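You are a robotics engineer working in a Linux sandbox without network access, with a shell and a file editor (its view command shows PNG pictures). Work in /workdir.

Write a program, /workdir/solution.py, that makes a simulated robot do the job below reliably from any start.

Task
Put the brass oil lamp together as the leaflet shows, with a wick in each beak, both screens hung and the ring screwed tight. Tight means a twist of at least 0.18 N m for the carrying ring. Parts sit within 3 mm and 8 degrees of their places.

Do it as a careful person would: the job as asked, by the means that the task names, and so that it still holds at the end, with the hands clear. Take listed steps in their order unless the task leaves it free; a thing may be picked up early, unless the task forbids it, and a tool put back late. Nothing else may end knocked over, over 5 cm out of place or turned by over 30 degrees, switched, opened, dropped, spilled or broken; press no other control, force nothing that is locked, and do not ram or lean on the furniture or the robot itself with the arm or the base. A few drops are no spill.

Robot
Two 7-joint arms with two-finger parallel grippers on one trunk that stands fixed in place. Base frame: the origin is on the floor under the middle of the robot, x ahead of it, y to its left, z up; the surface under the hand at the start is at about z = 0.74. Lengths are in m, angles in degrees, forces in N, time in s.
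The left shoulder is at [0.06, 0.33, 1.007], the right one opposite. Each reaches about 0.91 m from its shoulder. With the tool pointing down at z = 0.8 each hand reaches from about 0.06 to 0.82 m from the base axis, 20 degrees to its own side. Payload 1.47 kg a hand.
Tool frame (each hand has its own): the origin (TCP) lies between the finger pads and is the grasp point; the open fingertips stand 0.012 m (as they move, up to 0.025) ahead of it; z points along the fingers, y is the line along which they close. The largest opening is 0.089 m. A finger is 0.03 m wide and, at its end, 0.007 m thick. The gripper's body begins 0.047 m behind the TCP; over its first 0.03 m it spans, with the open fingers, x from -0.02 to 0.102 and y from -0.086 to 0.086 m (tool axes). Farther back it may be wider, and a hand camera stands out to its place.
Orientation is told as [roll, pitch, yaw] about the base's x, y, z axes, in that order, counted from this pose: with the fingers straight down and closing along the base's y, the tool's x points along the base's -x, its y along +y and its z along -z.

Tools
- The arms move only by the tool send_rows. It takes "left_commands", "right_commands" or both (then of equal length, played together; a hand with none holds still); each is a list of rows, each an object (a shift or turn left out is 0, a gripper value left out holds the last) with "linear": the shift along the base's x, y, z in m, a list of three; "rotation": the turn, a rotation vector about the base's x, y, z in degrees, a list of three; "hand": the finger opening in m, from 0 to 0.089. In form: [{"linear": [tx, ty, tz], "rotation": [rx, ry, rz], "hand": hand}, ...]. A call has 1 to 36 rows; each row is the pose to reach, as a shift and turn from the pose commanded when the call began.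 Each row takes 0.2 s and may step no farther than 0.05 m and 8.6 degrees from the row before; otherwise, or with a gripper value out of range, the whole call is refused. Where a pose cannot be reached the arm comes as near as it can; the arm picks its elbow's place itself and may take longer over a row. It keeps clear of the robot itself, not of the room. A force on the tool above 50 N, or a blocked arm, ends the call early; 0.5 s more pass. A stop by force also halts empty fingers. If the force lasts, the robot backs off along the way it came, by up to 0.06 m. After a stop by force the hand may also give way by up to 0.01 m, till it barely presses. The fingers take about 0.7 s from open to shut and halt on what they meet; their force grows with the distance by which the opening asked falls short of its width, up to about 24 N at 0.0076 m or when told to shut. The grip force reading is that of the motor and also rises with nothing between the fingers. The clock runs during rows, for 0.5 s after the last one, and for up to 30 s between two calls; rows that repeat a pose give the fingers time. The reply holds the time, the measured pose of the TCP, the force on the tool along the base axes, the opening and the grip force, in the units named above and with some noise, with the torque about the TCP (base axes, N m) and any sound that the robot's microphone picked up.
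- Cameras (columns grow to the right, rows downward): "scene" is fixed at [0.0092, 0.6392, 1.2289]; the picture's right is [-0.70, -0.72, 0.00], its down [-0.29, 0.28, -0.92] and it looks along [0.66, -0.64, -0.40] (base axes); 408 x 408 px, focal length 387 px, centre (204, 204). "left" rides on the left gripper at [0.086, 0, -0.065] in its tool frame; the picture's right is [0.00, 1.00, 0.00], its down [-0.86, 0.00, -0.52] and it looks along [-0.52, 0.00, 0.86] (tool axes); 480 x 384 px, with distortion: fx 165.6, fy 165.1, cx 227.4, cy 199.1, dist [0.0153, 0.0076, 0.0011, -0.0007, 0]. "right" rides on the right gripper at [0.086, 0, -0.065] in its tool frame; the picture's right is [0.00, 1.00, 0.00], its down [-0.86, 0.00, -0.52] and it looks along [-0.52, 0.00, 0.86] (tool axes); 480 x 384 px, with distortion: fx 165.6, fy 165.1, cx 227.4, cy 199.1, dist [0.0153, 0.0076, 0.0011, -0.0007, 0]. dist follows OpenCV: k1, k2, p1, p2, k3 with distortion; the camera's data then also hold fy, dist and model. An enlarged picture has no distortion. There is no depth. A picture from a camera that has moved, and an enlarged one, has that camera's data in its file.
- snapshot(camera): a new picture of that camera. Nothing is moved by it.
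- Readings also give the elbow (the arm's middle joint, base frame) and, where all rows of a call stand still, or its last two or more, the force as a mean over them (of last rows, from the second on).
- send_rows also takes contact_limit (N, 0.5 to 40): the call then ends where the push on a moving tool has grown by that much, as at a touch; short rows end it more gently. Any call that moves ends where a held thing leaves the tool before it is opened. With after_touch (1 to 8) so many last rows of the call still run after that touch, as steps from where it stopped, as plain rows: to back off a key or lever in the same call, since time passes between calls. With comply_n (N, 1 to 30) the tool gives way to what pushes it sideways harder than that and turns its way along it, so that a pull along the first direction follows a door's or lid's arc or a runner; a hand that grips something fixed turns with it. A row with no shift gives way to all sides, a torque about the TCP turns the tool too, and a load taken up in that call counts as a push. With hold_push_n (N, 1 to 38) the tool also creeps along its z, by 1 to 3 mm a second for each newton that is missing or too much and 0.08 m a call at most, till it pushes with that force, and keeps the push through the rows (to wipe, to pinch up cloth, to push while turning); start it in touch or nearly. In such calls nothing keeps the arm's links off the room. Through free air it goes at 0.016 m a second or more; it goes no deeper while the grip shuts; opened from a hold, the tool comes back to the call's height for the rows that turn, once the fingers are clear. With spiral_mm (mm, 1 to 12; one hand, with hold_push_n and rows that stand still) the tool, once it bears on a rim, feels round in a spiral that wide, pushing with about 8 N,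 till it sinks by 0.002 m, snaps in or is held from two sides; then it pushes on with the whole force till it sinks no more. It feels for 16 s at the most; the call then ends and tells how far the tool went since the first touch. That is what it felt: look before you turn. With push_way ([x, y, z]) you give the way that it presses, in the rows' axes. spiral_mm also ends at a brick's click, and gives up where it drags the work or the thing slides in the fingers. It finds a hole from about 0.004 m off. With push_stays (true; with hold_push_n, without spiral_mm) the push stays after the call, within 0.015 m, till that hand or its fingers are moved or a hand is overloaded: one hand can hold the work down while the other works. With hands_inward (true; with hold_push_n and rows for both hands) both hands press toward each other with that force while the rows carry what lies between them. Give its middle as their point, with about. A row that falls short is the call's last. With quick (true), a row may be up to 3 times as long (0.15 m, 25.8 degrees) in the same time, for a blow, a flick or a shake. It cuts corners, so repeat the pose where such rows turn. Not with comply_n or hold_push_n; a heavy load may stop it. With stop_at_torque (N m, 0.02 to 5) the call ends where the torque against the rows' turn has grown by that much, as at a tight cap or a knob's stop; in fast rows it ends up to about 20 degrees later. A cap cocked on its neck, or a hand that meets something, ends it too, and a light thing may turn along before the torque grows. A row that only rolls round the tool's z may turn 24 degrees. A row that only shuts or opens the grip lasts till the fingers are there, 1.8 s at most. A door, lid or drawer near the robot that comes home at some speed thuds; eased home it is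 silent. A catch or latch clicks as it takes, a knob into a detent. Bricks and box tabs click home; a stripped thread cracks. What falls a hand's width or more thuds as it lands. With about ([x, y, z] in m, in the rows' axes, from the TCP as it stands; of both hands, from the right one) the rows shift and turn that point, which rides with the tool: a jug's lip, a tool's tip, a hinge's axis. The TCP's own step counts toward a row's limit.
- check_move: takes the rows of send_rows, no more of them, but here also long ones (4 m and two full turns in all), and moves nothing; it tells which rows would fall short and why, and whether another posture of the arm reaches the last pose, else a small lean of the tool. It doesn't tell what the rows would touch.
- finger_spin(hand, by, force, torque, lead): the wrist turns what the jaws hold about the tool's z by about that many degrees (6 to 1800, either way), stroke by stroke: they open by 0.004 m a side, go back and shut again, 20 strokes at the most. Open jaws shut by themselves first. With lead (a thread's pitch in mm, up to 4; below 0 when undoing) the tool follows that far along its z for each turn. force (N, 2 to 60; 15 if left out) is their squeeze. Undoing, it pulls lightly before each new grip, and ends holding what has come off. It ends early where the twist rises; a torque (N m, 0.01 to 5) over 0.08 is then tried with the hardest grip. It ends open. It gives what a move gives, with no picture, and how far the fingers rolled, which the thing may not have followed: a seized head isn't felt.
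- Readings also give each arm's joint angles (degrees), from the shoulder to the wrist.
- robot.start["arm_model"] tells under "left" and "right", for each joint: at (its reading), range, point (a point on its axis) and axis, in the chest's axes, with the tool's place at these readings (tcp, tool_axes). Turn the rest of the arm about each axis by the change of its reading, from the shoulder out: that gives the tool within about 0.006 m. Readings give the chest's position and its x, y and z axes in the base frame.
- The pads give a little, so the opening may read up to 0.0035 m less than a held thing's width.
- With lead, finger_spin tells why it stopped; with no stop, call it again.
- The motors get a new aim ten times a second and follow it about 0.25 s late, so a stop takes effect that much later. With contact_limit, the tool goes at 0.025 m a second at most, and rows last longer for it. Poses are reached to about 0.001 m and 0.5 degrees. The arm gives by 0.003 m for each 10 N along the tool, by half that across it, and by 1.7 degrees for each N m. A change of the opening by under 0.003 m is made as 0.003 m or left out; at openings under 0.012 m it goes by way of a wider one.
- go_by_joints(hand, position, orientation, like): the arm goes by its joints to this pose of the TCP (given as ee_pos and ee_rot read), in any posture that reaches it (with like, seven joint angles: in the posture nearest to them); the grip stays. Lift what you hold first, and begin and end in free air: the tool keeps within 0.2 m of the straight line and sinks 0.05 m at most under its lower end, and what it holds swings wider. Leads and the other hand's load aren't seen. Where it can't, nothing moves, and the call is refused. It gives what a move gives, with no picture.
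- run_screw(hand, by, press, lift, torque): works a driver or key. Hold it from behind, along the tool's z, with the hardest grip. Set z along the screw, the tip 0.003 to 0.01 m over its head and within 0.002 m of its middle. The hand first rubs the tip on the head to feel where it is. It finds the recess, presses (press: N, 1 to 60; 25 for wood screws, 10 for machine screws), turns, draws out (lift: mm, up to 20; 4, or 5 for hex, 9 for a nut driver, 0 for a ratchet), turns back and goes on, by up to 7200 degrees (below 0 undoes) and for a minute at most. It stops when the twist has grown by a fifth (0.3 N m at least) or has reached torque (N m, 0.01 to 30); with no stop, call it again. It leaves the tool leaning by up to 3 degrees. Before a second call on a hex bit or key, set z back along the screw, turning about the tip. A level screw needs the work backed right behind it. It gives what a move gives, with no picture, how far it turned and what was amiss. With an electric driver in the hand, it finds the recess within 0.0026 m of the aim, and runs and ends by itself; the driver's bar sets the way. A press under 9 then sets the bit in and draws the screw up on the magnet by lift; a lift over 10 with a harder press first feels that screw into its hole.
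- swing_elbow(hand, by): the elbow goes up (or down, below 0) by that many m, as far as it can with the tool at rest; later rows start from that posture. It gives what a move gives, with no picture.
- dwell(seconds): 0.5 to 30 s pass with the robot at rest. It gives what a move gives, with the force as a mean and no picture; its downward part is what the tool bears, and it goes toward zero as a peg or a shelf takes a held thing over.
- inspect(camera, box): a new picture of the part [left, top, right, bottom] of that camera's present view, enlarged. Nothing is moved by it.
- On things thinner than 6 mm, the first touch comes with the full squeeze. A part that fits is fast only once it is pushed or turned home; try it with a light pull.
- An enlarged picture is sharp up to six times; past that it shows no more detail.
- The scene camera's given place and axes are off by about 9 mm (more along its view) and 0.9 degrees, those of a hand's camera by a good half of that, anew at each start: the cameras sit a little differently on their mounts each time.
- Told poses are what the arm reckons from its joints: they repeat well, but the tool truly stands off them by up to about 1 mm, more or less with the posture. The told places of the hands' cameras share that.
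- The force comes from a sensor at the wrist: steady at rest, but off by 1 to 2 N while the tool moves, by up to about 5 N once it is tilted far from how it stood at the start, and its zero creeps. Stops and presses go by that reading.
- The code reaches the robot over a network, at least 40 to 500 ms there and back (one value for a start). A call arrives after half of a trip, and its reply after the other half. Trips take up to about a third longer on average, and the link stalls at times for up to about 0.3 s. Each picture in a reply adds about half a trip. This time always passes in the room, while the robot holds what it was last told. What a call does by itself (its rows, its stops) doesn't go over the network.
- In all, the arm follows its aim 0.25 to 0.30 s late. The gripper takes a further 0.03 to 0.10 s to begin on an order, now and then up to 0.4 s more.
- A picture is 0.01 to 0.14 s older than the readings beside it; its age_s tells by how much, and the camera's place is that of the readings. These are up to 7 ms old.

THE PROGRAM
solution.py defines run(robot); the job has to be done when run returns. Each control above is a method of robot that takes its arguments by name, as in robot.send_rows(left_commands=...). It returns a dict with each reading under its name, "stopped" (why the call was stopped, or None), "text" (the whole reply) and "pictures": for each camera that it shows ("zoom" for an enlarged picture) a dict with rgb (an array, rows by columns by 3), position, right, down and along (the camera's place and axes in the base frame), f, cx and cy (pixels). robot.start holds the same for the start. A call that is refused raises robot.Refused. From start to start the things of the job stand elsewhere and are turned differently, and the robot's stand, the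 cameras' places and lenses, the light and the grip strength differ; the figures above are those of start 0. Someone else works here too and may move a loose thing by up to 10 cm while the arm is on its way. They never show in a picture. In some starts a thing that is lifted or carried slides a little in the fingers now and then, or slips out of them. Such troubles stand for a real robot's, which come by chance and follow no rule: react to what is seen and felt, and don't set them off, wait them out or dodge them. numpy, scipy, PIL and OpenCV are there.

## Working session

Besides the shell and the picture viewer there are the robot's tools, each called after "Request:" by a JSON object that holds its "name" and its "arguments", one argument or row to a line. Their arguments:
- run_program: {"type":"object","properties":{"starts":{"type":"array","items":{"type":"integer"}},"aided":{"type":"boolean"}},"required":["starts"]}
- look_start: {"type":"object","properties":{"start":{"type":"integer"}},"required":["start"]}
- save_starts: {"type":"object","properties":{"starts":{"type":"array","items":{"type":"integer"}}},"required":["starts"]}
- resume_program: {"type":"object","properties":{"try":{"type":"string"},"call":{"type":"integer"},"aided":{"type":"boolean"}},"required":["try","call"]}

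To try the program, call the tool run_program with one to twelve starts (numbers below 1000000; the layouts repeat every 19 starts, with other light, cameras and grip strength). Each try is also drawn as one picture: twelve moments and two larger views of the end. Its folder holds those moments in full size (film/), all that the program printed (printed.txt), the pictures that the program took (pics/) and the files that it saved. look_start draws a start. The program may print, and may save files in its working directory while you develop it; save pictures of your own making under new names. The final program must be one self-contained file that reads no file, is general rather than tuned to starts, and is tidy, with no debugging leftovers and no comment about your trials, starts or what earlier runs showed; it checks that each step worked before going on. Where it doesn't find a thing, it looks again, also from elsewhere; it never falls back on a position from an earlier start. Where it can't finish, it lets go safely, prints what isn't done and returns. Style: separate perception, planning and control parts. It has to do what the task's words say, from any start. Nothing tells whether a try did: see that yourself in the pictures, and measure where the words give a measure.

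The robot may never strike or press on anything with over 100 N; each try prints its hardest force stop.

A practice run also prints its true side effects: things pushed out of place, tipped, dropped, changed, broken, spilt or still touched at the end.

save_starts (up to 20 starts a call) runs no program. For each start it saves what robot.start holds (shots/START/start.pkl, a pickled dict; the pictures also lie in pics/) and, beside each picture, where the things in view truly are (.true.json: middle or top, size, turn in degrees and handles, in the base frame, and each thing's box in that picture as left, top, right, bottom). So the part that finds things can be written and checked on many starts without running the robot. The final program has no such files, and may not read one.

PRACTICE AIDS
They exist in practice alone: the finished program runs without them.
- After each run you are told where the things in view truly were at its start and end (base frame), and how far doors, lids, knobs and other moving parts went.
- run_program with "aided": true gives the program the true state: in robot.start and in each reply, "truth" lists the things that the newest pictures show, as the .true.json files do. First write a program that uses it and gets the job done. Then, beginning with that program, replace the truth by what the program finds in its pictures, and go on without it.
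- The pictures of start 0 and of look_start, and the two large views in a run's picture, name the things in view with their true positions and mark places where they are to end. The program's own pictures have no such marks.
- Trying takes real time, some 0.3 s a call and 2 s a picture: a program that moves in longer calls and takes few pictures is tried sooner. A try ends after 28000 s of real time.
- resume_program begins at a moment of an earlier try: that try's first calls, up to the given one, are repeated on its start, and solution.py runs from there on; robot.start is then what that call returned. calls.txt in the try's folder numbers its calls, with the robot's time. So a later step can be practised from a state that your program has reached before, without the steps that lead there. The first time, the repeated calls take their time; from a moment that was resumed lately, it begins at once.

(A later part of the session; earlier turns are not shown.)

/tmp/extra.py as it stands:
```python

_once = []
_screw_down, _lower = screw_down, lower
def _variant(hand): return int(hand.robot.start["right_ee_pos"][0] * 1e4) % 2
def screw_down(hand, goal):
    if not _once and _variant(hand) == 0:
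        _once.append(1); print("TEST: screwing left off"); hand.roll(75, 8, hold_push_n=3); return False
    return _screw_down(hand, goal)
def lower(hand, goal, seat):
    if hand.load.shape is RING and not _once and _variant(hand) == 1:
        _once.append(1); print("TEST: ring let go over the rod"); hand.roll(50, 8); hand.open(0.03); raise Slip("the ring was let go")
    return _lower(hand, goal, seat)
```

Request:
{"name": "run_program", "arguments": {
  "starts": [95,96,97,98,99,100,101,102,103,104,105,106],
  "aided": true
}}

```text
start 95: the program ran to its end; ended at 1602 s after 730 calls; force stops 0; side effects: none; picture: runs/036_start95/film.png
truly, at the start (base frame, m): lamp foot middle [0.744, -0.048, 0.844], turned -88.0 degrees; lamp baluster middle [0.87, 0.082, 0.759], turned 124.0 degrees; drip dish middle [0.667, 0.102, 0.75], turned -98.0 degrees; brass bead middle [0.64, -0.112, 0.75], turned 13.0 degrees; oil font middle [0.484, 0.035, 0.755], turned 56.0 degrees; wick holder middle [0.618, -0.514, 0.757], turned -165.0 degrees; wick holder middle [0.728, -0.139, 0.757], turned -88.0 degrees; wick holder middle [0.444, -0.466, 0.747], turned 17.0 degrees; wick holder middle [0.761, -0.381, 0.757], turned -130.0 degrees; domed cover middle [0.618, 0.414, 0.753], turned -74.0 degrees; screen arm middle [0.661, -0.472, 0.751], turned 175.0 degrees; lamp screen middle [0.555, -0.11, 0.746], turned 170.0 degrees; lamp screen middle [0.541, -0.205, 0.746], turned 154.0 degrees; carrying ring middle [0.601, -0.318, 0.748], turned 21.0 degrees; wick stand middle [0.46, -0.34, 0.753], turned -99.0 degrees; screen rest middle [0.687, -0.3, 0.772], turned -90.0 degrees
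truly, at the end (base frame, m): lamp foot middle [0.476, 0.012, 0.844], turned -94.0 degrees; lamp baluster middle [0.475, 0.012, 0.799], turned -136.0 degrees; drip dish middle [0.475, 0.012, 0.828], turned -44.0 degrees; brass bead middle [0.475, 0.012, 0.848], turned -132.0 degrees; oil font middle [0.476, 0.011, 0.873], turned 125.0 degrees; wick holder middle [0.436, -0.017, 0.893], turned -111.0 degrees; wick holder middle [0.517, 0.039, 0.893], turned -68.0 degrees; wick holder middle [0.448, 0.053, 0.893], turned 3.0 degrees; wick holder middle [0.505, -0.03, 0.893], turned -60.0 degrees; domed cover middle [0.476, 0.012, 0.901], turned -114.0 degrees; screen arm middle [0.476, 0.012, 0.925], turned -56.0 degrees; lamp screen middle [0.52, -0.052, 0.916], turned -56.0 degrees; lamp screen middle [0.432, 0.077, 0.916], turned 124.0 degrees; carrying ring middle [0.476, 0.012, 0.965], turned 23.0 degrees; wick stand middle [0.46, -0.34, 0.753], turned -99.0 degrees
TEST: drip dish let go in the lift
Trying again: the drip dish slipped out of the fingers.
TEST: bead let go on the way
Trying again: the bead slipped out of the fingers.
TEST: oil font let go on the way
Trying again: the oil font slipped out of the fingers.
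TEST: wick holder let go on the way
Trying again: the wick holder slipped out of the fingers.
TEST: carrying ring let go over the rod
Trying again: the carrying ring slipped out of the fingers.
The lamp is put together.

start 96: the program ran to its end; ended at 1118 s after 614 calls; force stops 0; side effects: none; picture: runs/036_start96/film.png
truly, at the start (base frame, m): lamp foot middle [0.65, -0.189, 0.844], turned -1.0 degrees; lamp baluster middle [0.516, 0.337, 0.759], turned 121.0 degrees; drip dish middle [0.621, 0.05, 0.75], turned -101.0 degrees; brass bead middle [0.446, 0.053, 0.75], turned 145.0 degrees; oil font middle [0.398, 0.169, 0.755], turned 93.0 degrees; wick holder middle [0.494, -0.036, 0.757], turned -113.0 degrees; wick holder middle [0.394, -0.286, 0.747], turned -128.0 degrees; wick holder middle [0.536, -0.586, 0.757], turned -89.0 degrees; wick holder middle [0.364, -0.258, 0.757], turned 177.0 degrees; domed cover middle [0.684, 0.181, 0.753], turned 94.0 degrees; screen arm middle [0.465, -0.184, 0.751], turned 98.0 degrees; lamp screen middle [0.676, -0.059, 0.746], turned 133.0 degrees; lamp screen middle [0.443, -0.27, 0.746], turned 113.0 degrees; carrying ring middle [0.593, -0.539, 0.748], turned -72.0 degrees; screen rest middle [0.557, -0.384, 0.772], turned -105.0 degrees; wick stand middle [0.372, -0.4, 0.753], turned -90.0 degrees
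truly, at the end (base frame, m): lamp foot middle [0.367, -0.101, 0.844], turned 6.0 degrees; lamp baluster middle [0.367, -0.102, 0.799], turned 129.0 degrees; drip dish middle [0.367, -0.101, 0.828], turned -109.0 degrees; brass bead middle [0.367, -0.102, 0.848], turned 14.0 degrees; oil font middle [0.367, -0.102, 0.873], turned 33.0 degrees; wick holder middle [0.395, -0.144, 0.893], turned -122.0 degrees; wick holder middle [0.34, -0.06, 0.893], turned 80.0 degrees; wick holder middle [0.325, -0.129, 0.893], turned -23.0 degrees; wick holder middle [0.409, -0.074, 0.893], turned 7.0 degrees; domed cover middle [0.367, -0.102, 0.901], turned 44.0 degrees; screen arm middle [0.367, -0.101, 0.925], turned 124.0 degrees; lamp screen middle [0.323, -0.037, 0.916], turned 124.0 degrees; lamp screen middle [0.411, -0.166, 0.916], turned -56.0 degrees; carrying ring middle [0.367, -0.101, 0.965], turned -122.0 degrees; wick stand middle [0.372, -0.4, 0.753], turned -90.0 degrees; screen rest middle [0.557, -0.384, 0.772], turned -105.0 degrees
TEST: wick holder let go on the way
Trying again: the wick holder slipped out of the fingers.
TEST: cover let go on the way
Trying again: the cover slipped out of the fingers.
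TEST: cover let go in the lift
Trying again: the cover slipped out of the fingers.
TEST: cover let go in the lift
Trying again: the cover slipped out of the fingers.
The lamp is put together.

start 97: the program ran to its end; ended at 1173 s after 610 calls; force stops 0; side effects: ol baluster on the floor; picture: runs/036_start97/film.png
truly, at the start (base frame, m): lamp foot middle [0.719, -0.074, 0.844], turned 151.0 degrees; lamp baluster middle [0.415, 0.134, 0.759], turned -92.0 degrees; drip dish middle [0.528, 0.037, 0.75], turned -13.0 degrees; brass bead middle [0.473, 0.254, 0.75], turned 94.0 degrees; oil font middle [0.568, 0.389, 0.755], turned -175.0 degrees; wick holder middle [0.621, -0.468, 0.757], turned 162.0 degrees; wick holder middle [0.589, -0.146, 0.757], turned -14.0 degrees; wick holder middle [0.472, -0.162, 0.757], turned 150.0 degrees; wick holder middle [0.367, -0.19, 0.757], turned -112.0 degrees; domed cover middle [0.744, 0.127, 0.753], turned -52.0 degrees; screen arm middle [0.544, -0.396, 0.751], turned 85.0 degrees; lamp screen middle [0.699, -0.38, 0.746], turned 168.0 degrees; lamp screen middle [0.392, -0.067, 0.746], turned -109.0 degrees; carrying ring middle [0.554, -0.248, 0.748], turned -169.0 degrees; wick stand middle [0.422, -0.3, 0.753], turned -90.0 degrees; screen rest middle [0.637, -0.25, 0.772], turned -90.0 degrees
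truly, at the end (base frame, m): lamp foot middle [0.502, -0.034, 0.845], turned 149.0 degrees; lamp baluster middle [-0.641, 0.241, 0.019], turned -60.0 degrees; drip dish middle [0.514, 0.101, 0.75], turned 59.0 degrees; brass bead middle [0.473, 0.254, 0.75], turned 94.0 degrees; oil font middle [0.568, 0.389, 0.755], turned -175.0 degrees; wick holder middle [0.621, -0.468, 0.757], turned 162.0 degrees; wick holder middle [0.589, -0.146, 0.757], turned -14.0 degrees; wick holder middle [0.472, -0.162, 0.757], turned 150.0 degrees; wick holder middle [0.367, -0.19, 0.757], turned -112.0 degrees; domed cover middle [0.744, 0.127, 0.753], turned -52.0 degrees; screen arm middle [0.544, -0.396, 0.751], turned 85.0 degrees; lamp screen middle [0.699, -0.38, 0.746], turned 168.0 degrees; lamp screen middle [0.392, -0.067, 0.746], turned -109.0 degrees; carrying ring middle [0.554, -0.248, 0.748], turned -169.0 degrees; wick stand middle [0.422, -0.3, 0.753], turned -90.0 degrees
TEST: drip dish let go on the way
Trying again: the drip dish slipped out of the fingers.
TEST: baluster let go in the lift
Trying again: the baluster slipped out of the fingers.
TEST: baluster let go in the lift
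Trying again: the baluster slipped out of the fingers.
TEST: baluster let go on the way
Trying again: the baluster slipped out of the fingers.
Trying again: no baluster is to be seen.
Trying again: no baluster is to be seen.
Trying again: no baluster is to be seen.
Trying again: no baluster is to be seen.
Trying again: no baluster is to be seen.
Giving up: no baluster is to be seen.
Not done: drip dish not mounted, oil font not mounted, cover not mounted, screen arm not mounted, screen not mounted, screen not mounted, baluster not mounted, carrying ring not mounted, bead not mounted, wick holder not mounted, wick holder not mounted, wick holder not mounted, wick holder not mounted, ring not tight.

start 98: the program ran to its end; ended at 1684 s after 867 calls; force stops 0; side effects: ol screen1 on the floor; picture: runs/036_start98/film.png
truly, at the start (base frame, m): lamp foot middle [0.676, -0.155, 0.844], turned -150.0 degrees; lamp baluster middle [0.368, 0.152, 0.759], turned -70.0 degrees; drip dish middle [0.537, 0.085, 0.75], turned -7.0 degrees; brass bead middle [0.436, 0.178, 0.75], turned -104.0 degrees; oil font middle [0.543, 0.296, 0.755], turned 56.0 degrees; wick holder middle [0.422, -0.558, 0.757], turned 164.0 degrees; wick holder middle [0.564, -0.569, 0.757], turned 17.0 degrees; wick holder middle [0.439, -0.248, 0.757], turned -2.0 degrees; wick holder middle [0.499, -0.495, 0.757], turned 59.0 degrees; domed cover middle [0.811, 0.121, 0.753], turned 39.0 degrees; screen arm middle [0.439, -0.191, 0.751], turned -4.0 degrees; lamp screen middle [0.494, -0.237, 0.746], turned -50.0 degrees; lamp screen middle [0.73, -0.381, 0.758], turned 85.0 degrees; carrying ring middle [0.573, -0.497, 0.748], turned -137.0 degrees; wick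 stand middle [0.422, -0.4, 0.753], turned -90.0 degrees; screen rest middle [0.637, -0.35, 0.772], turned -90.0 degrees
truly, at the end (base frame, m): lamp foot middle [0.418, -0.022, 0.844], turned -154.0 degrees; lamp baluster middle [0.418, -0.023, 0.799], turned -151.0 degrees; drip dish middle [0.418, -0.023, 0.828], turned 78.0 degrees; brass bead middle [0.418, -0.022, 0.848], turned 34.0 degrees; oil font middle [0.418, -0.022, 0.873], turned 40.0 degrees; wick holder middle [0.456, 0.011, 0.893], turned -120.0 degrees; wick holder middle [0.38, -0.053, 0.893], turned 76.0 degrees; wick holder middle [0.45, -0.06, 0.893], turned -51.0 degrees; wick holder middle [0.386, 0.017, 0.893], turned -172.0 degrees; domed cover middle [0.418, -0.023, 0.901], turned -83.0 degrees; screen arm middle [0.418, -0.022, 0.925], turned -48.0 degrees; lamp screen middle [-0.638, -0.635, 0.009], turned 1.0 degrees; lamp screen middle [0.47, -0.08, 0.913], turned -48.0 degrees; carrying ring middle [0.573, -0.497, 0.748], turned -137.0 degrees; wick stand middle [0.422, -0.4, 0.753], turned -90.0 degrees
Trying again: the cover slipped out of the fingers.
Trying again: the cover slipped out of the fingers.
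TEST: screen let go in the lift
Trying again: the screen slipped out of the fingers.
TEST: screen let go on the way
Trying again: the screen slipped out of the fingers.
Trying again: no screen is to be seen.
Trying again: no screen is to be seen.
Trying again: no screen is to be seen.
Trying again: no screen is to be seen.
Trying again: no screen is to be seen.
Giving up: no screen is to be seen.
Not done: screen not mounted, carrying ring not mounted, ring not tight.

start 99: the program ran to its end; ended at 1252 s after 690 calls; force stops 0; side effects: none; picture: runs/036_start99/film.png
truly, at the start (base frame, m): lamp foot middle [0.598, -0.041, 0.844], turned -8.0 degrees; lamp baluster middle [0.628, 0.317, 0.759], turned -166.0 degrees; drip dish middle [0.53, 0.141, 0.75], turned -109.0 degrees; brass bead middle [0.703, 0.319, 0.75], turned 139.0 degrees; oil font middle [0.477, 0.369, 0.755], turned 53.0 degrees; wick holder middle [0.535, -0.207, 0.747], turned 101.0 degrees; wick holder middle [0.427, 0.017, 0.757], turned -37.0 degrees; wick holder middle [0.562, -0.255, 0.757], turned 162.0 degrees; wick holder middle [0.57, -0.314, 0.757], turned 168.0 degrees; domed cover middle [0.762, 0.155, 0.753], turned -156.0 degrees; screen arm middle [0.501, -0.499, 0.751], turned -107.0 degrees; lamp screen middle [0.653, -0.179, 0.76], turned 97.0 degrees; lamp screen middle [0.512, -0.173, 0.746], turned 93.0 degrees; carrying ring middle [0.588, -0.39, 0.748], turned -163.0 degrees; wick stand middle [0.422, -0.3, 0.753], turned -90.0 degrees; screen rest middle [0.637, -0.251, 0.772], turned -97.0 degrees
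truly, at the end (base frame, m): lamp foot middle [0.428, 0.001, 0.844], turned -8.0 degrees; lamp baluster middle [0.429, 0.001, 0.799], turned -105.0 degrees; drip dish middle [0.428, 0.001, 0.828], turned -11.0 degrees; brass bead middle [0.428, 0.001, 0.848], turned -144.0 degrees; oil font middle [0.428, 0.002, 0.873], turned 39.0 degrees; wick holder middle [0.459, -0.037, 0.893], turned 133.0 degrees; wick holder middle [0.396, 0.04, 0.893], turned -69.0 degrees; wick holder middle [0.466, 0.033, 0.893], turned -167.0 degrees; wick holder middle [0.389, -0.03, 0.893], turned -152.0 degrees; domed cover middle [0.428, 0.002, 0.901], turned 176.0 degrees; screen arm middle [0.428, 0.001, 0.925], turned 129.0 degrees; lamp screen middle [0.379, 0.062, 0.916], turned 129.0 degrees; lamp screen middle [0.477, -0.059, 0.916], turned -51.0 degrees; carrying ring middle [0.428, 0.001, 0.965], turned -109.0 degrees; wick stand middle [0.422, -0.3, 0.753], turned -90.0 degrees
TEST: wick holder let go on the way
Trying again: the wick holder slipped out of the fingers.
TEST: bead let go in the lift
Trying again: the bead slipped out of the fingers.
TEST: wick holder let go in the lift
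Trying again: the wick holder slipped out of the fingers.
TEST: wick holder let go in the lift
Trying again: the wick holder slipped out of the fingers.
The lamp is put together.

start 100: the program ran to its end; ended at 1091 s after 562 calls; force stops 0; side effects: none; picture: runs/036_start100/film.png
truly, at the start (base frame, m): lamp foot middle [0.502, 0.061, 0.844], turned -177.0 degrees; lamp baluster middle [0.389, 0.017, 0.759], turned 150.0 degrees; drip dish middle [0.347, 0.248, 0.75], turned 25.0 degrees; brass bead middle [0.227, 0.198, 0.75], turned 157.0 degrees; oil font middle [0.339, 0.436, 0.755], turned -112.0 degrees; wick holder middle [0.41, -0.169, 0.757], turned -102.0 degrees; wick holder middle [0.21, 0.111, 0.757], turned 107.0 degrees; wick holder middle [0.339, -0.063, 0.757], turned 28.0 degrees; wick holder middle [0.212, -0.258, 0.757], turned 77.0 degrees; domed cover middle [0.626, 0.225, 0.753], turned 94.0 degrees; screen arm middle [0.371, -0.224, 0.751], turned -90.0 degrees; lamp screen middle [0.461, -0.295, 0.746], turned 93.0 degrees; lamp screen middle [0.42, -0.392, 0.746], turned -67.0 degrees; carrying ring middle [0.35, -0.348, 0.748], turned -179.0 degrees; screen rest middle [0.487, -0.15, 0.772], turned -90.0 degrees; wick stand middle [0.272, -0.2, 0.753], turned -90.0 degrees
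truly, at the end (base frame, m): lamp foot middle [0.492, 0.009, 0.844], turned 176.0 degrees; lamp baluster middle [0.492, 0.009, 0.799], turned 65.0 degrees; drip dish middle [0.492, 0.01, 0.828], turned -98.0 degrees; brass bead middle [0.492, 0.01, 0.848], turned 120.0 degrees; oil font middle [0.493, 0.01, 0.873], turned -144.0 degrees; wick holder middle [0.522, -0.03, 0.893], turned -107.0 degrees; wick holder middle [0.533, 0.039, 0.893], turned 78.0 degrees; wick holder middle [0.463, 0.05, 0.893], turned 47.0 degrees; wick holder middle [0.453, -0.02, 0.893], turned -22.0 degrees; domed cover middle [0.492, 0.01, 0.901], turned 73.0 degrees; screen arm middle [0.492, 0.009, 0.925], turned -53.0 degrees; lamp screen middle [0.539, -0.053, 0.916], turned -53.0 degrees; lamp screen middle [0.445, 0.072, 0.916], turned 127.0 degrees; carrying ring middle [0.492, 0.009, 0.965], turned -22.0 degrees; wick stand middle [0.272, -0.2, 0.753], turned -90.0 degrees
TEST: drip dish let go on the way
Trying again: the drip dish slipped out of the fingers.
TEST: screen let go in the lift
Trying again: the screen slipped out of the fingers.
TEST: screen let go in the lift
Trying again: the screen slipped out of the fingers.
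The lamp is put together.

start 101: the program ran to its end; ended at 2456 s after 1292 calls; force stops 0; side effects: none; picture: runs/036_start101/film.png
truly, at the start (base frame, m): lamp foot middle [0.566, -0.114, 0.844], turned 144.0 degrees; lamp baluster middle [0.597, 0.03, 0.759], turned 35.0 degrees; drip dish middle [0.756, -0.015, 0.75], turned -171.0 degrees; brass bead middle [0.435, 0.003, 0.75], turned 138.0 degrees; oil font middle [0.416, 0.215, 0.755], turned 113.0 degrees; wick holder middle [0.498, -0.587, 0.757], turned 179.0 degrees; wick holder middle [0.546, -0.493, 0.757], turned -54.0 degrees; wick holder middle [0.38, -0.561, 0.757], turned -38.0 degrees; wick holder middle [0.515, -0.241, 0.757], turned 145.0 degrees; domed cover middle [0.629, 0.152, 0.753], turned 59.0 degrees; screen arm middle [0.41, -0.13, 0.751], turned 64.0 degrees; lamp screen middle [0.417, -0.282, 0.748], turned -45.0 degrees; lamp screen middle [0.576, -0.252, 0.746], turned 86.0 degrees; carrying ring middle [0.393, -0.257, 0.748], turned -102.0 degrees; wick stand middle [0.372, -0.401, 0.753], turned -90.0 degrees; screen rest middle [0.587, -0.35, 0.772], turned -90.0 degrees
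truly, at the end (base frame, m): lamp foot middle [0.37, -0.09, 0.844], turned 145.0 degrees; lamp baluster middle [0.37, -0.09, 0.799], turned 119.0 degrees; drip dish middle [0.369, -0.09, 0.828], turned -106.0 degrees; brass bead middle [0.37, -0.09, 0.848], turned 0.0 degrees; oil font middle [0.37, -0.089, 0.873], turned 37.0 degrees; wick holder middle [0.409, -0.06, 0.893], turned -112.0 degrees; wick holder middle [0.4, -0.129, 0.893], turned -62.0 degrees; wick holder middle [0.33, -0.119, 0.893], turned 31.0 degrees; wick holder middle [0.34, -0.05, 0.893], turned -116.0 degrees; domed cover middle [0.371, -0.09, 0.901], turned 26.0 degrees; screen arm middle [0.37, -0.09, 0.925], turned 129.0 degrees; lamp screen middle [0.418, -0.151, 0.916], turned -51.0 degrees; lamp screen middle [0.321, -0.029, 0.916], turned 129.0 degrees; carrying ring middle [0.37, -0.09, 0.965], turned -112.0 degrees; wick stand middle [0.372, -0.401, 0.753], turned -90.0 degrees
TEST: bead let go in the lift
Trying again: the bead slipped out of the fingers.
Trying again: no hand can get the bead to its seat.
Trying again: the right arm has no free way.
TEST: cover let go on the way
Trying again: the cover slipped out of the fingers.
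TEST: screen let go on the way
Trying again: the screen slipped out of the fingers.
TEST: screen let go in the lift
Trying again: the screen slipped out of the fingers.
The lamp is put together.

start 102: the program ran to its end; ended at 1752 s after 1027 calls; force stops 0; side effects: none; picture: runs/036_start102/film.png
truly, at the start (base frame, m): lamp foot middle [0.657, 0.02, 0.844], turned -83.0 degrees; lamp baluster middle [0.441, 0.202, 0.759], turned 80.0 degrees; drip dish middle [0.62, 0.214, 0.75], turned -86.0 degrees; brass bead middle [0.403, 0.044, 0.75], turned 55.0 degrees; oil font middle [0.467, 0.372, 0.755], turned -74.0 degrees; wick holder middle [0.371, -0.255, 0.757], turned 144.0 degrees; wick holder middle [0.66, -0.416, 0.757], turned -177.0 degrees; wick holder middle [0.544, -0.418, 0.757], turned 76.0 degrees; wick holder middle [0.357, -0.349, 0.757], turned 37.0 degrees; domed cover middle [0.768, 0.344, 0.753], turned 62.0 degrees; screen arm middle [0.605, -0.323, 0.751], turned -7.0 degrees; lamp screen middle [0.535, -0.156, 0.746], turned 40.0 degrees; lamp screen middle [0.383, -0.095, 0.746], turned 0.0 degrees; carrying ring middle [0.598, -0.4, 0.748], turned -15.0 degrees; wick stand middle [0.422, -0.25, 0.753], turned -90.0 degrees; screen rest middle [0.637, -0.2, 0.772], turned -90.0 degrees
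truly, at the end (base frame, m): lamp foot middle [0.502, 0.013, 0.844], turned -90.0 degrees; lamp baluster middle [0.502, 0.013, 0.799], turned -3.0 degrees; drip dish middle [0.502, 0.012, 0.828], turned 50.0 degrees; brass bead middle [0.502, 0.012, 0.848], turned 26.0 degrees; oil font middle [0.502, 0.012, 0.873], turned -57.0 degrees; wick holder middle [0.53, -0.03, 0.893], turned 137.0 degrees; wick holder middle [0.461, -0.015, 0.893], turned -138.0 degrees; wick holder middle [0.524, 0.013, 0.828], turned -65.0 degrees; wick holder middle [0.475, 0.054, 0.893], turned 160.0 degrees; domed cover middle [0.502, 0.013, 0.901], turned 18.0 degrees; screen arm middle [0.502, 0.013, 0.925], turned -57.0 degrees; lamp screen middle [0.544, -0.053, 0.916], turned -57.0 degrees; lamp screen middle [0.46, 0.078, 0.916], turned 123.0 degrees; carrying ring middle [0.502, 0.013, 0.965], turned -97.0 degrees; wick stand middle [0.422, -0.25, 0.753], turned -90.0 degrees
TEST: wick holder let go on the way
Trying again: the wick holder slipped out of the fingers.
Trying again: the wick holder is not seen in its seat.
Trying again: no wick holder is to be seen.
Trying again: no wick holder is to be seen.
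Trying again: no wick holder is to be seen.
Trying again: no wick holder is to be seen.
Trying again: no wick holder is to be seen.
Trying again: no wick holder is to be seen.
Trying again: no wick holder is to be seen.
Giving up: no wick holder is to be seen.
Not done: wick holder not mounted.

start 103: the program ran to its end; ended at 1058 s after 568 calls; force stops 0; side effects: none; picture: runs/036_start103/film.png
truly, at the start (base frame, m): lamp foot middle [0.637, -0.1, 0.844], turned -90.0 degrees; lamp baluster middle [0.763, -0.157, 0.759], turned -129.0 degrees; drip dish middle [0.777, 0.072, 0.75], turned 46.0 degrees; brass bead middle [0.449, -0.067, 0.75], turned -90.0 degrees; oil font middle [0.578, 0.306, 0.755], turned -2.0 degrees; wick holder middle [0.598, -0.271, 0.757], turned -88.0 degrees; wick holder middle [0.652, -0.524, 0.757], turned 151.0 degrees; wick holder middle [0.748, -0.216, 0.757], turned 140.0 degrees; wick holder middle [0.611, -0.407, 0.757], turned -42.0 degrees; domed cover middle [0.708, 0.214, 0.753], turned -132.0 degrees; screen arm middle [0.49, -0.165, 0.751], turned -143.0 degrees; lamp screen middle [0.746, -0.401, 0.746], turned 59.0 degrees; lamp screen middle [0.645, -0.199, 0.746], turned 0.0 degrees; carrying ring middle [0.592, -0.346, 0.748], turned 23.0 degrees; wick stand middle [0.472, -0.35, 0.753], turned -90.0 degrees; screen rest middle [0.687, -0.3, 0.772], turned -90.0 degrees
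truly, at the end (base frame, m): lamp foot middle [0.497, 0.05, 0.844], turned -97.0 degrees; lamp baluster middle [0.497, 0.051, 0.799], turned -131.0 degrees; drip dish middle [0.497, 0.051, 0.828], turned 153.0 degrees; brass bead middle [0.497, 0.05, 0.848], turned 35.0 degrees; oil font middle [0.497, 0.05, 0.873], turned 40.0 degrees; wick holder middle [0.529, 0.013, 0.893], turned 28.0 degrees; wick holder middle [0.459, 0.019, 0.893], turned -157.0 degrees; wick holder middle [0.737, -0.243, 0.747], turned 157.0 degrees; wick holder middle [0.535, 0.083, 0.893], turned 13.0 degrees; domed cover middle [0.708, 0.214, 0.753], turned -132.0 degrees; screen arm middle [0.49, -0.165, 0.751], turned -143.0 degrees; lamp screen middle [0.746, -0.401, 0.746], turned 59.0 degrees; lamp screen middle [0.645, -0.199, 0.746], turned 0.0 degrees; carrying ring middle [0.592, -0.346, 0.748], turned 23.0 degrees; wick stand middle [0.472, -0.35, 0.753], turned -90.0 degrees
TEST: drip dish let go on the way
Trying again: the drip dish slipped out of the fingers.
TEST: wick holder let go on the way
Trying again: the wick holder slipped out of the fingers.
TEST: wick holder let go in the lift
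Trying again: the wick holder slipped out of the fingers.
Trying again: no hand can get the wick holder to its seat.
Trying again: no hand can get the wick holder to its seat.
Trying again: no hand can get the wick holder to its seat.
Trying again: no hand can get the wick holder to its seat.
Trying again: no hand can get the wick holder to its seat.
Trying again: no hand can get the wick holder to its seat.
Giving up: no hand can get the wick holder to its seat.
Not done: cover not mounted, screen arm not mounted, screen not mounted, screen not mounted, carrying ring not mounted, wick holder not mounted, ring not tight.

start 104: the program ran to its end; ended at 810 s after 454 calls; force stops 0; side effects: none; picture: runs/036_start104/film.png
truly, at the start (base frame, m): lamp foot middle [0.451, -0.079, 0.844], turned -31.0 degrees; lamp baluster middle [0.351, 0.138, 0.759], turned 35.0 degrees; drip dish middle [0.748, -0.094, 0.75], turned -134.0 degrees; brass bead middle [0.371, 0.035, 0.75], turned -91.0 degrees; oil font middle [0.546, 0.298, 0.755], turned -90.0 degrees; wick holder middle [0.407, -0.258, 0.757], turned -74.0 degrees; wick holder middle [0.382, -0.211, 0.757], turned 137.0 degrees; wick holder middle [0.618, -0.192, 0.757], turned -86.0 degrees; wick holder middle [0.523, -0.424, 0.757], turned -51.0 degrees; domed cover middle [0.597, 0.011, 0.753], turned -111.0 degrees; screen arm middle [0.523, -0.29, 0.751], turned 93.0 degrees; lamp screen middle [0.651, -0.248, 0.759], turned 171.0 degrees; lamp screen middle [0.462, -0.56, 0.746], turned 102.0 degrees; carrying ring middle [0.563, -0.52, 0.748], turned 106.0 degrees; wick stand middle [0.372, -0.4, 0.753], turned -90.0 degrees; screen rest middle [0.6, -0.295, 0.772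], turned -99.0 degrees
truly, at the end (base frame, m): lamp foot middle [0.45, -0.079, 0.844], turned -31.0 degrees; lamp baluster middle [0.45, -0.08, 0.799], turned 66.0 degrees; drip dish middle [0.546, -0.009, 0.75], turned 142.0 degrees; brass bead middle [0.371, 0.035, 0.75], turned -91.0 degrees; oil font middle [0.546, 0.298, 0.755], turned -90.0 degrees; wick holder middle [0.407, -0.258, 0.757], turned -74.0 degrees; wick holder middle [0.382, -0.211, 0.757], turned 137.0 degrees; wick holder middle [0.618, -0.192, 0.757], turned -86.0 degrees; wick holder middle [0.523, -0.424, 0.757], turned -51.0 degrees; domed cover middle [0.627, 0.027, 0.753], turned -110.0 degrees; screen arm middle [0.523, -0.29, 0.751], turned 93.0 degrees; lamp screen middle [0.651, -0.248, 0.759], turned 171.0 degrees; lamp screen middle [0.462, -0.56, 0.746], turned 102.0 degrees; carrying ring middle [0.563, -0.52, 0.748], turned 106.0 degrees; wick stand middle [0.372, -0.4, 0.753], turned -90.0 degrees
TEST: drip dish let go in the lift
Trying again: the drip dish slipped out of the fingers.
TEST: drip dish let go on the way
Trying again: the drip dish slipped out of the fingers.
Trying again: the hand met something over the drip dish.
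Trying again: the hand met something over the drip dish.
Trying again: the hand met something over the drip dish.
Trying again: the hand met something over the drip dish.
Trying again: the hand met something over the drip dish.
Trying again: the hand met something over the drip dish.
Trying again: the hand met something over the drip dish.
Giving up: the hand met something over the drip dish.
Not done: drip dish not mounted, oil font not mounted, cover not mounted, screen arm not mounted, screen not mounted, screen not mounted, carrying ring not mounted, bead not mounted, wick holder not mounted, wick holder not mounted, wick holder not mounted, wick holder not mounted, ring not tight.

start 105: the program ran to its end; ended at 1349 s after 759 calls; force stops 0; side effects: none; picture: runs/036_start105/film.png
truly, at the start (base frame, m): lamp foot middle [0.596, -0.062, 0.844], turned 157.0 degrees; lamp baluster middle [0.404, 0.116, 0.759], turned 78.0 degrees; drip dish middle [0.572, 0.171, 0.75], turned 173.0 degrees; brass bead middle [0.31, 0.247, 0.75], turned -112.0 degrees; oil font middle [0.398, 0.376, 0.755], turned 103.0 degrees; wick holder middle [0.286, -0.074, 0.757], turned -61.0 degrees; wick holder middle [0.326, -0.047, 0.757], turned -3.0 degrees; wick holder middle [0.441, -0.473, 0.757], turned -10.0 degrees; wick holder middle [0.327, -0.083, 0.757], turned -23.0 degrees; domed cover middle [0.441, -0.019, 0.753], turned 36.0 degrees; screen arm middle [0.583, -0.44, 0.751], turned -163.0 degrees; lamp screen middle [0.479, -0.281, 0.746], turned 135.0 degrees; lamp screen middle [0.409, -0.2, 0.758], turned -85.0 degrees; carrying ring middle [0.624, -0.193, 0.748], turned 72.0 degrees; wick stand middle [0.322, -0.3,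 0.753], turned -90.0 degrees; screen rest middle [0.537, -0.25, 0.772], turned -90.0 degrees
truly, at the end (base frame, m): lamp foot middle [0.48, -0.002, 0.844], turned 168.0 degrees; lamp baluster middle [0.48, -0.002, 0.799], turned 15.0 degrees; drip dish middle [0.48, -0.002, 0.828], turned -10.0 degrees; brass bead middle [0.48, -0.003, 0.848], turned -119.0 degrees; oil font middle [0.48, -0.002, 0.873], turned 128.0 degrees; wick holder middle [0.441, -0.033, 0.893], turned 99.0 degrees; wick holder middle [0.45, 0.037, 0.893], turned 19.0 degrees; wick holder middle [0.52, 0.028, 0.893], turned 46.0 degrees; wick holder middle [0.511, -0.041, 0.893], turned -19.0 degrees; domed cover middle [0.48, -0.002, 0.901], turned 30.0 degrees; screen arm middle [0.48, -0.002, 0.925], turned 127.0 degrees; lamp screen middle [0.433, 0.06, 0.916], turned 127.0 degrees; lamp screen middle [0.527, -0.064, 0.916], turned -53.0 degrees; carrying ring middle [0.48, -0.002, 0.965], turned 81.0 degrees; wick stand middle [0.322, -0.3, 0.753], turned -90.0 degrees; screen rest middle [0.535, -0.253, 0.772], turned -90.0 degrees
Trying again: the baluster is not where it was.
TEST: wick holder let go on the way
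Trying again: the wick holder slipped out of the fingers.
TEST: wick holder let go on the way
Trying again: the wick holder slipped out of the fingers.
TEST: wick holder let go on the way
Trying again: the wick holder slipped out of the fingers.
TEST: screen let go in the lift
Trying again: the screen slipped out of the fingers.
The lamp is put together.

start 106: the program ran to its end; ended at 1265 s after 665 calls; force stops 0; side effects: none; picture: runs/036_start106/film.png
truly, at the start (base frame, m): lamp foot middle [0.605, 0.08, 0.844], turned -7.0 degrees; lamp baluster middle [0.461, -0.09, 0.759], turned -54.0 degrees; drip dish middle [0.689, 0.305, 0.75], turned 35.0 degrees; brass bead middle [0.499, 0.19, 0.75], turned 11.0 degrees; oil font middle [0.487, 0.322, 0.755], turned 144.0 degrees; wick holder middle [0.42, -0.224, 0.757], turned 165.0 degrees; wick holder middle [0.445, -0.464, 0.757], turned -7.0 degrees; wick holder middle [0.359, -0.482, 0.757], turned -96.0 degrees; wick holder middle [0.402, -0.459, 0.757], turned -153.0 degrees; domed cover middle [0.77, -0.05, 0.753], turned 96.0 degrees; screen arm middle [0.625, -0.394, 0.751], turned -119.0 degrees; lamp screen middle [0.523, -0.242, 0.758], turned 18.0 degrees; lamp screen middle [0.511, -0.167, 0.746], turned -149.0 degrees; carrying ring middle [0.684, -0.12, 0.748], turned -83.0 degrees; wick stand middle [0.422, -0.35, 0.753], turned -90.0 degrees; screen rest middle [0.567, -0.227, 0.772], turned -72.0 degrees
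truly, at the end (base frame, m): lamp foot middle [0.423, 0.021, 0.844], turned -6.0 degrees; lamp baluster middle [0.423, 0.022, 0.799], turned -93.0 degrees; drip dish middle [0.423, 0.022, 0.828], turned -28.0 degrees; brass bead middle [0.423, 0.022, 0.848], turned -17.0 degrees; oil font middle [0.422, 0.021, 0.873], turned 134.0 degrees; wick holder middle [0.429, -0.251, 0.747], turned 93.0 degrees; wick holder middle [0.388, 0.056, 0.893], turned -176.0 degrees; wick holder middle [0.387, -0.014, 0.893], turned -9.0 degrees; wick holder middle [0.458, 0.055, 0.893], turned -3.0 degrees; domed cover middle [0.77, -0.05, 0.753], turned 96.0 degrees; screen arm middle [0.625, -0.394, 0.751], turned -119.0 degrees; lamp screen middle [0.523, -0.242, 0.758], turned 18.0 degrees; lamp screen middle [0.511, -0.167, 0.746], turned -149.0 degrees; carrying ring middle [0.684, -0.12, 0.748], turned -83.0 degrees; wick stand middle [0.424, -0.353, 0.753], turned -91.0 degrees
TEST: drip dish let go in the lift
Trying again: the drip dish slipped out of the fingers.
TEST: bead let go in the lift
Trying again: the bead slipped out of the fingers.
TEST: wick holder let go in the lift
Trying again: the wick holder slipped out of the fingers.
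TEST: wick holder let go in the lift
Trying again: the wick holder slipped out of the fingers.
Trying again: no hand can get the wick holder to its seat.
Trying again: no hand can get the wick holder to its seat.
Trying again: no hand can get the wick holder to its seat.
Trying again: no hand can get the wick holder to its seat.
Trying again: no hand can get the wick holder to its seat.
Giving up: no hand can get the wick holder to its seat.
Not done: cover not mounted, screen arm not mounted, screen not mounted, screen not mounted, carrying ring not mounted, wick holder not mounted, ring not tight.
```

```bash
cd /workdir; ls; cat build.sh; wc -l src/*; ls runs | tail -20
```

```text
build.sh
dev
mont.py
pics
runs
shots
show.py
solution.py
src
start0
v
#!/bin/bash
# build.sh [dev [extra.py]]
cd /workdir
if [ "$1" = dev ]; then cat $(ls src/*.py | LC_ALL=C sort) $2 dev/wrap.py > solution.py; else cat $(ls src/*.py | LC_ALL=C sort) > solution.py; fi
python3 -m py_compile solution.py && wc -l solution.py; rm -rf __pycache__
   108 src/a_geometry.py
   126 src/b_shapes.py
   298 src/c_vision.py
   315 src/c_vision_find.py
   164 src/c_vision_track.py
   272 src/d_kinematics.py
   544 src/e_planning.py
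   143 src/f_control.py
   582 src/g_job.py
  2552 total
034_start91
034_start93
035_start112
035_start113
035_start131
035_start132
035_start150
035_start151
036_start100
036_start101
036_start102
036_start103
036_start104
036_start105
036_start106
036_start95
036_start96
036_start97
036_start98
036_start99
```

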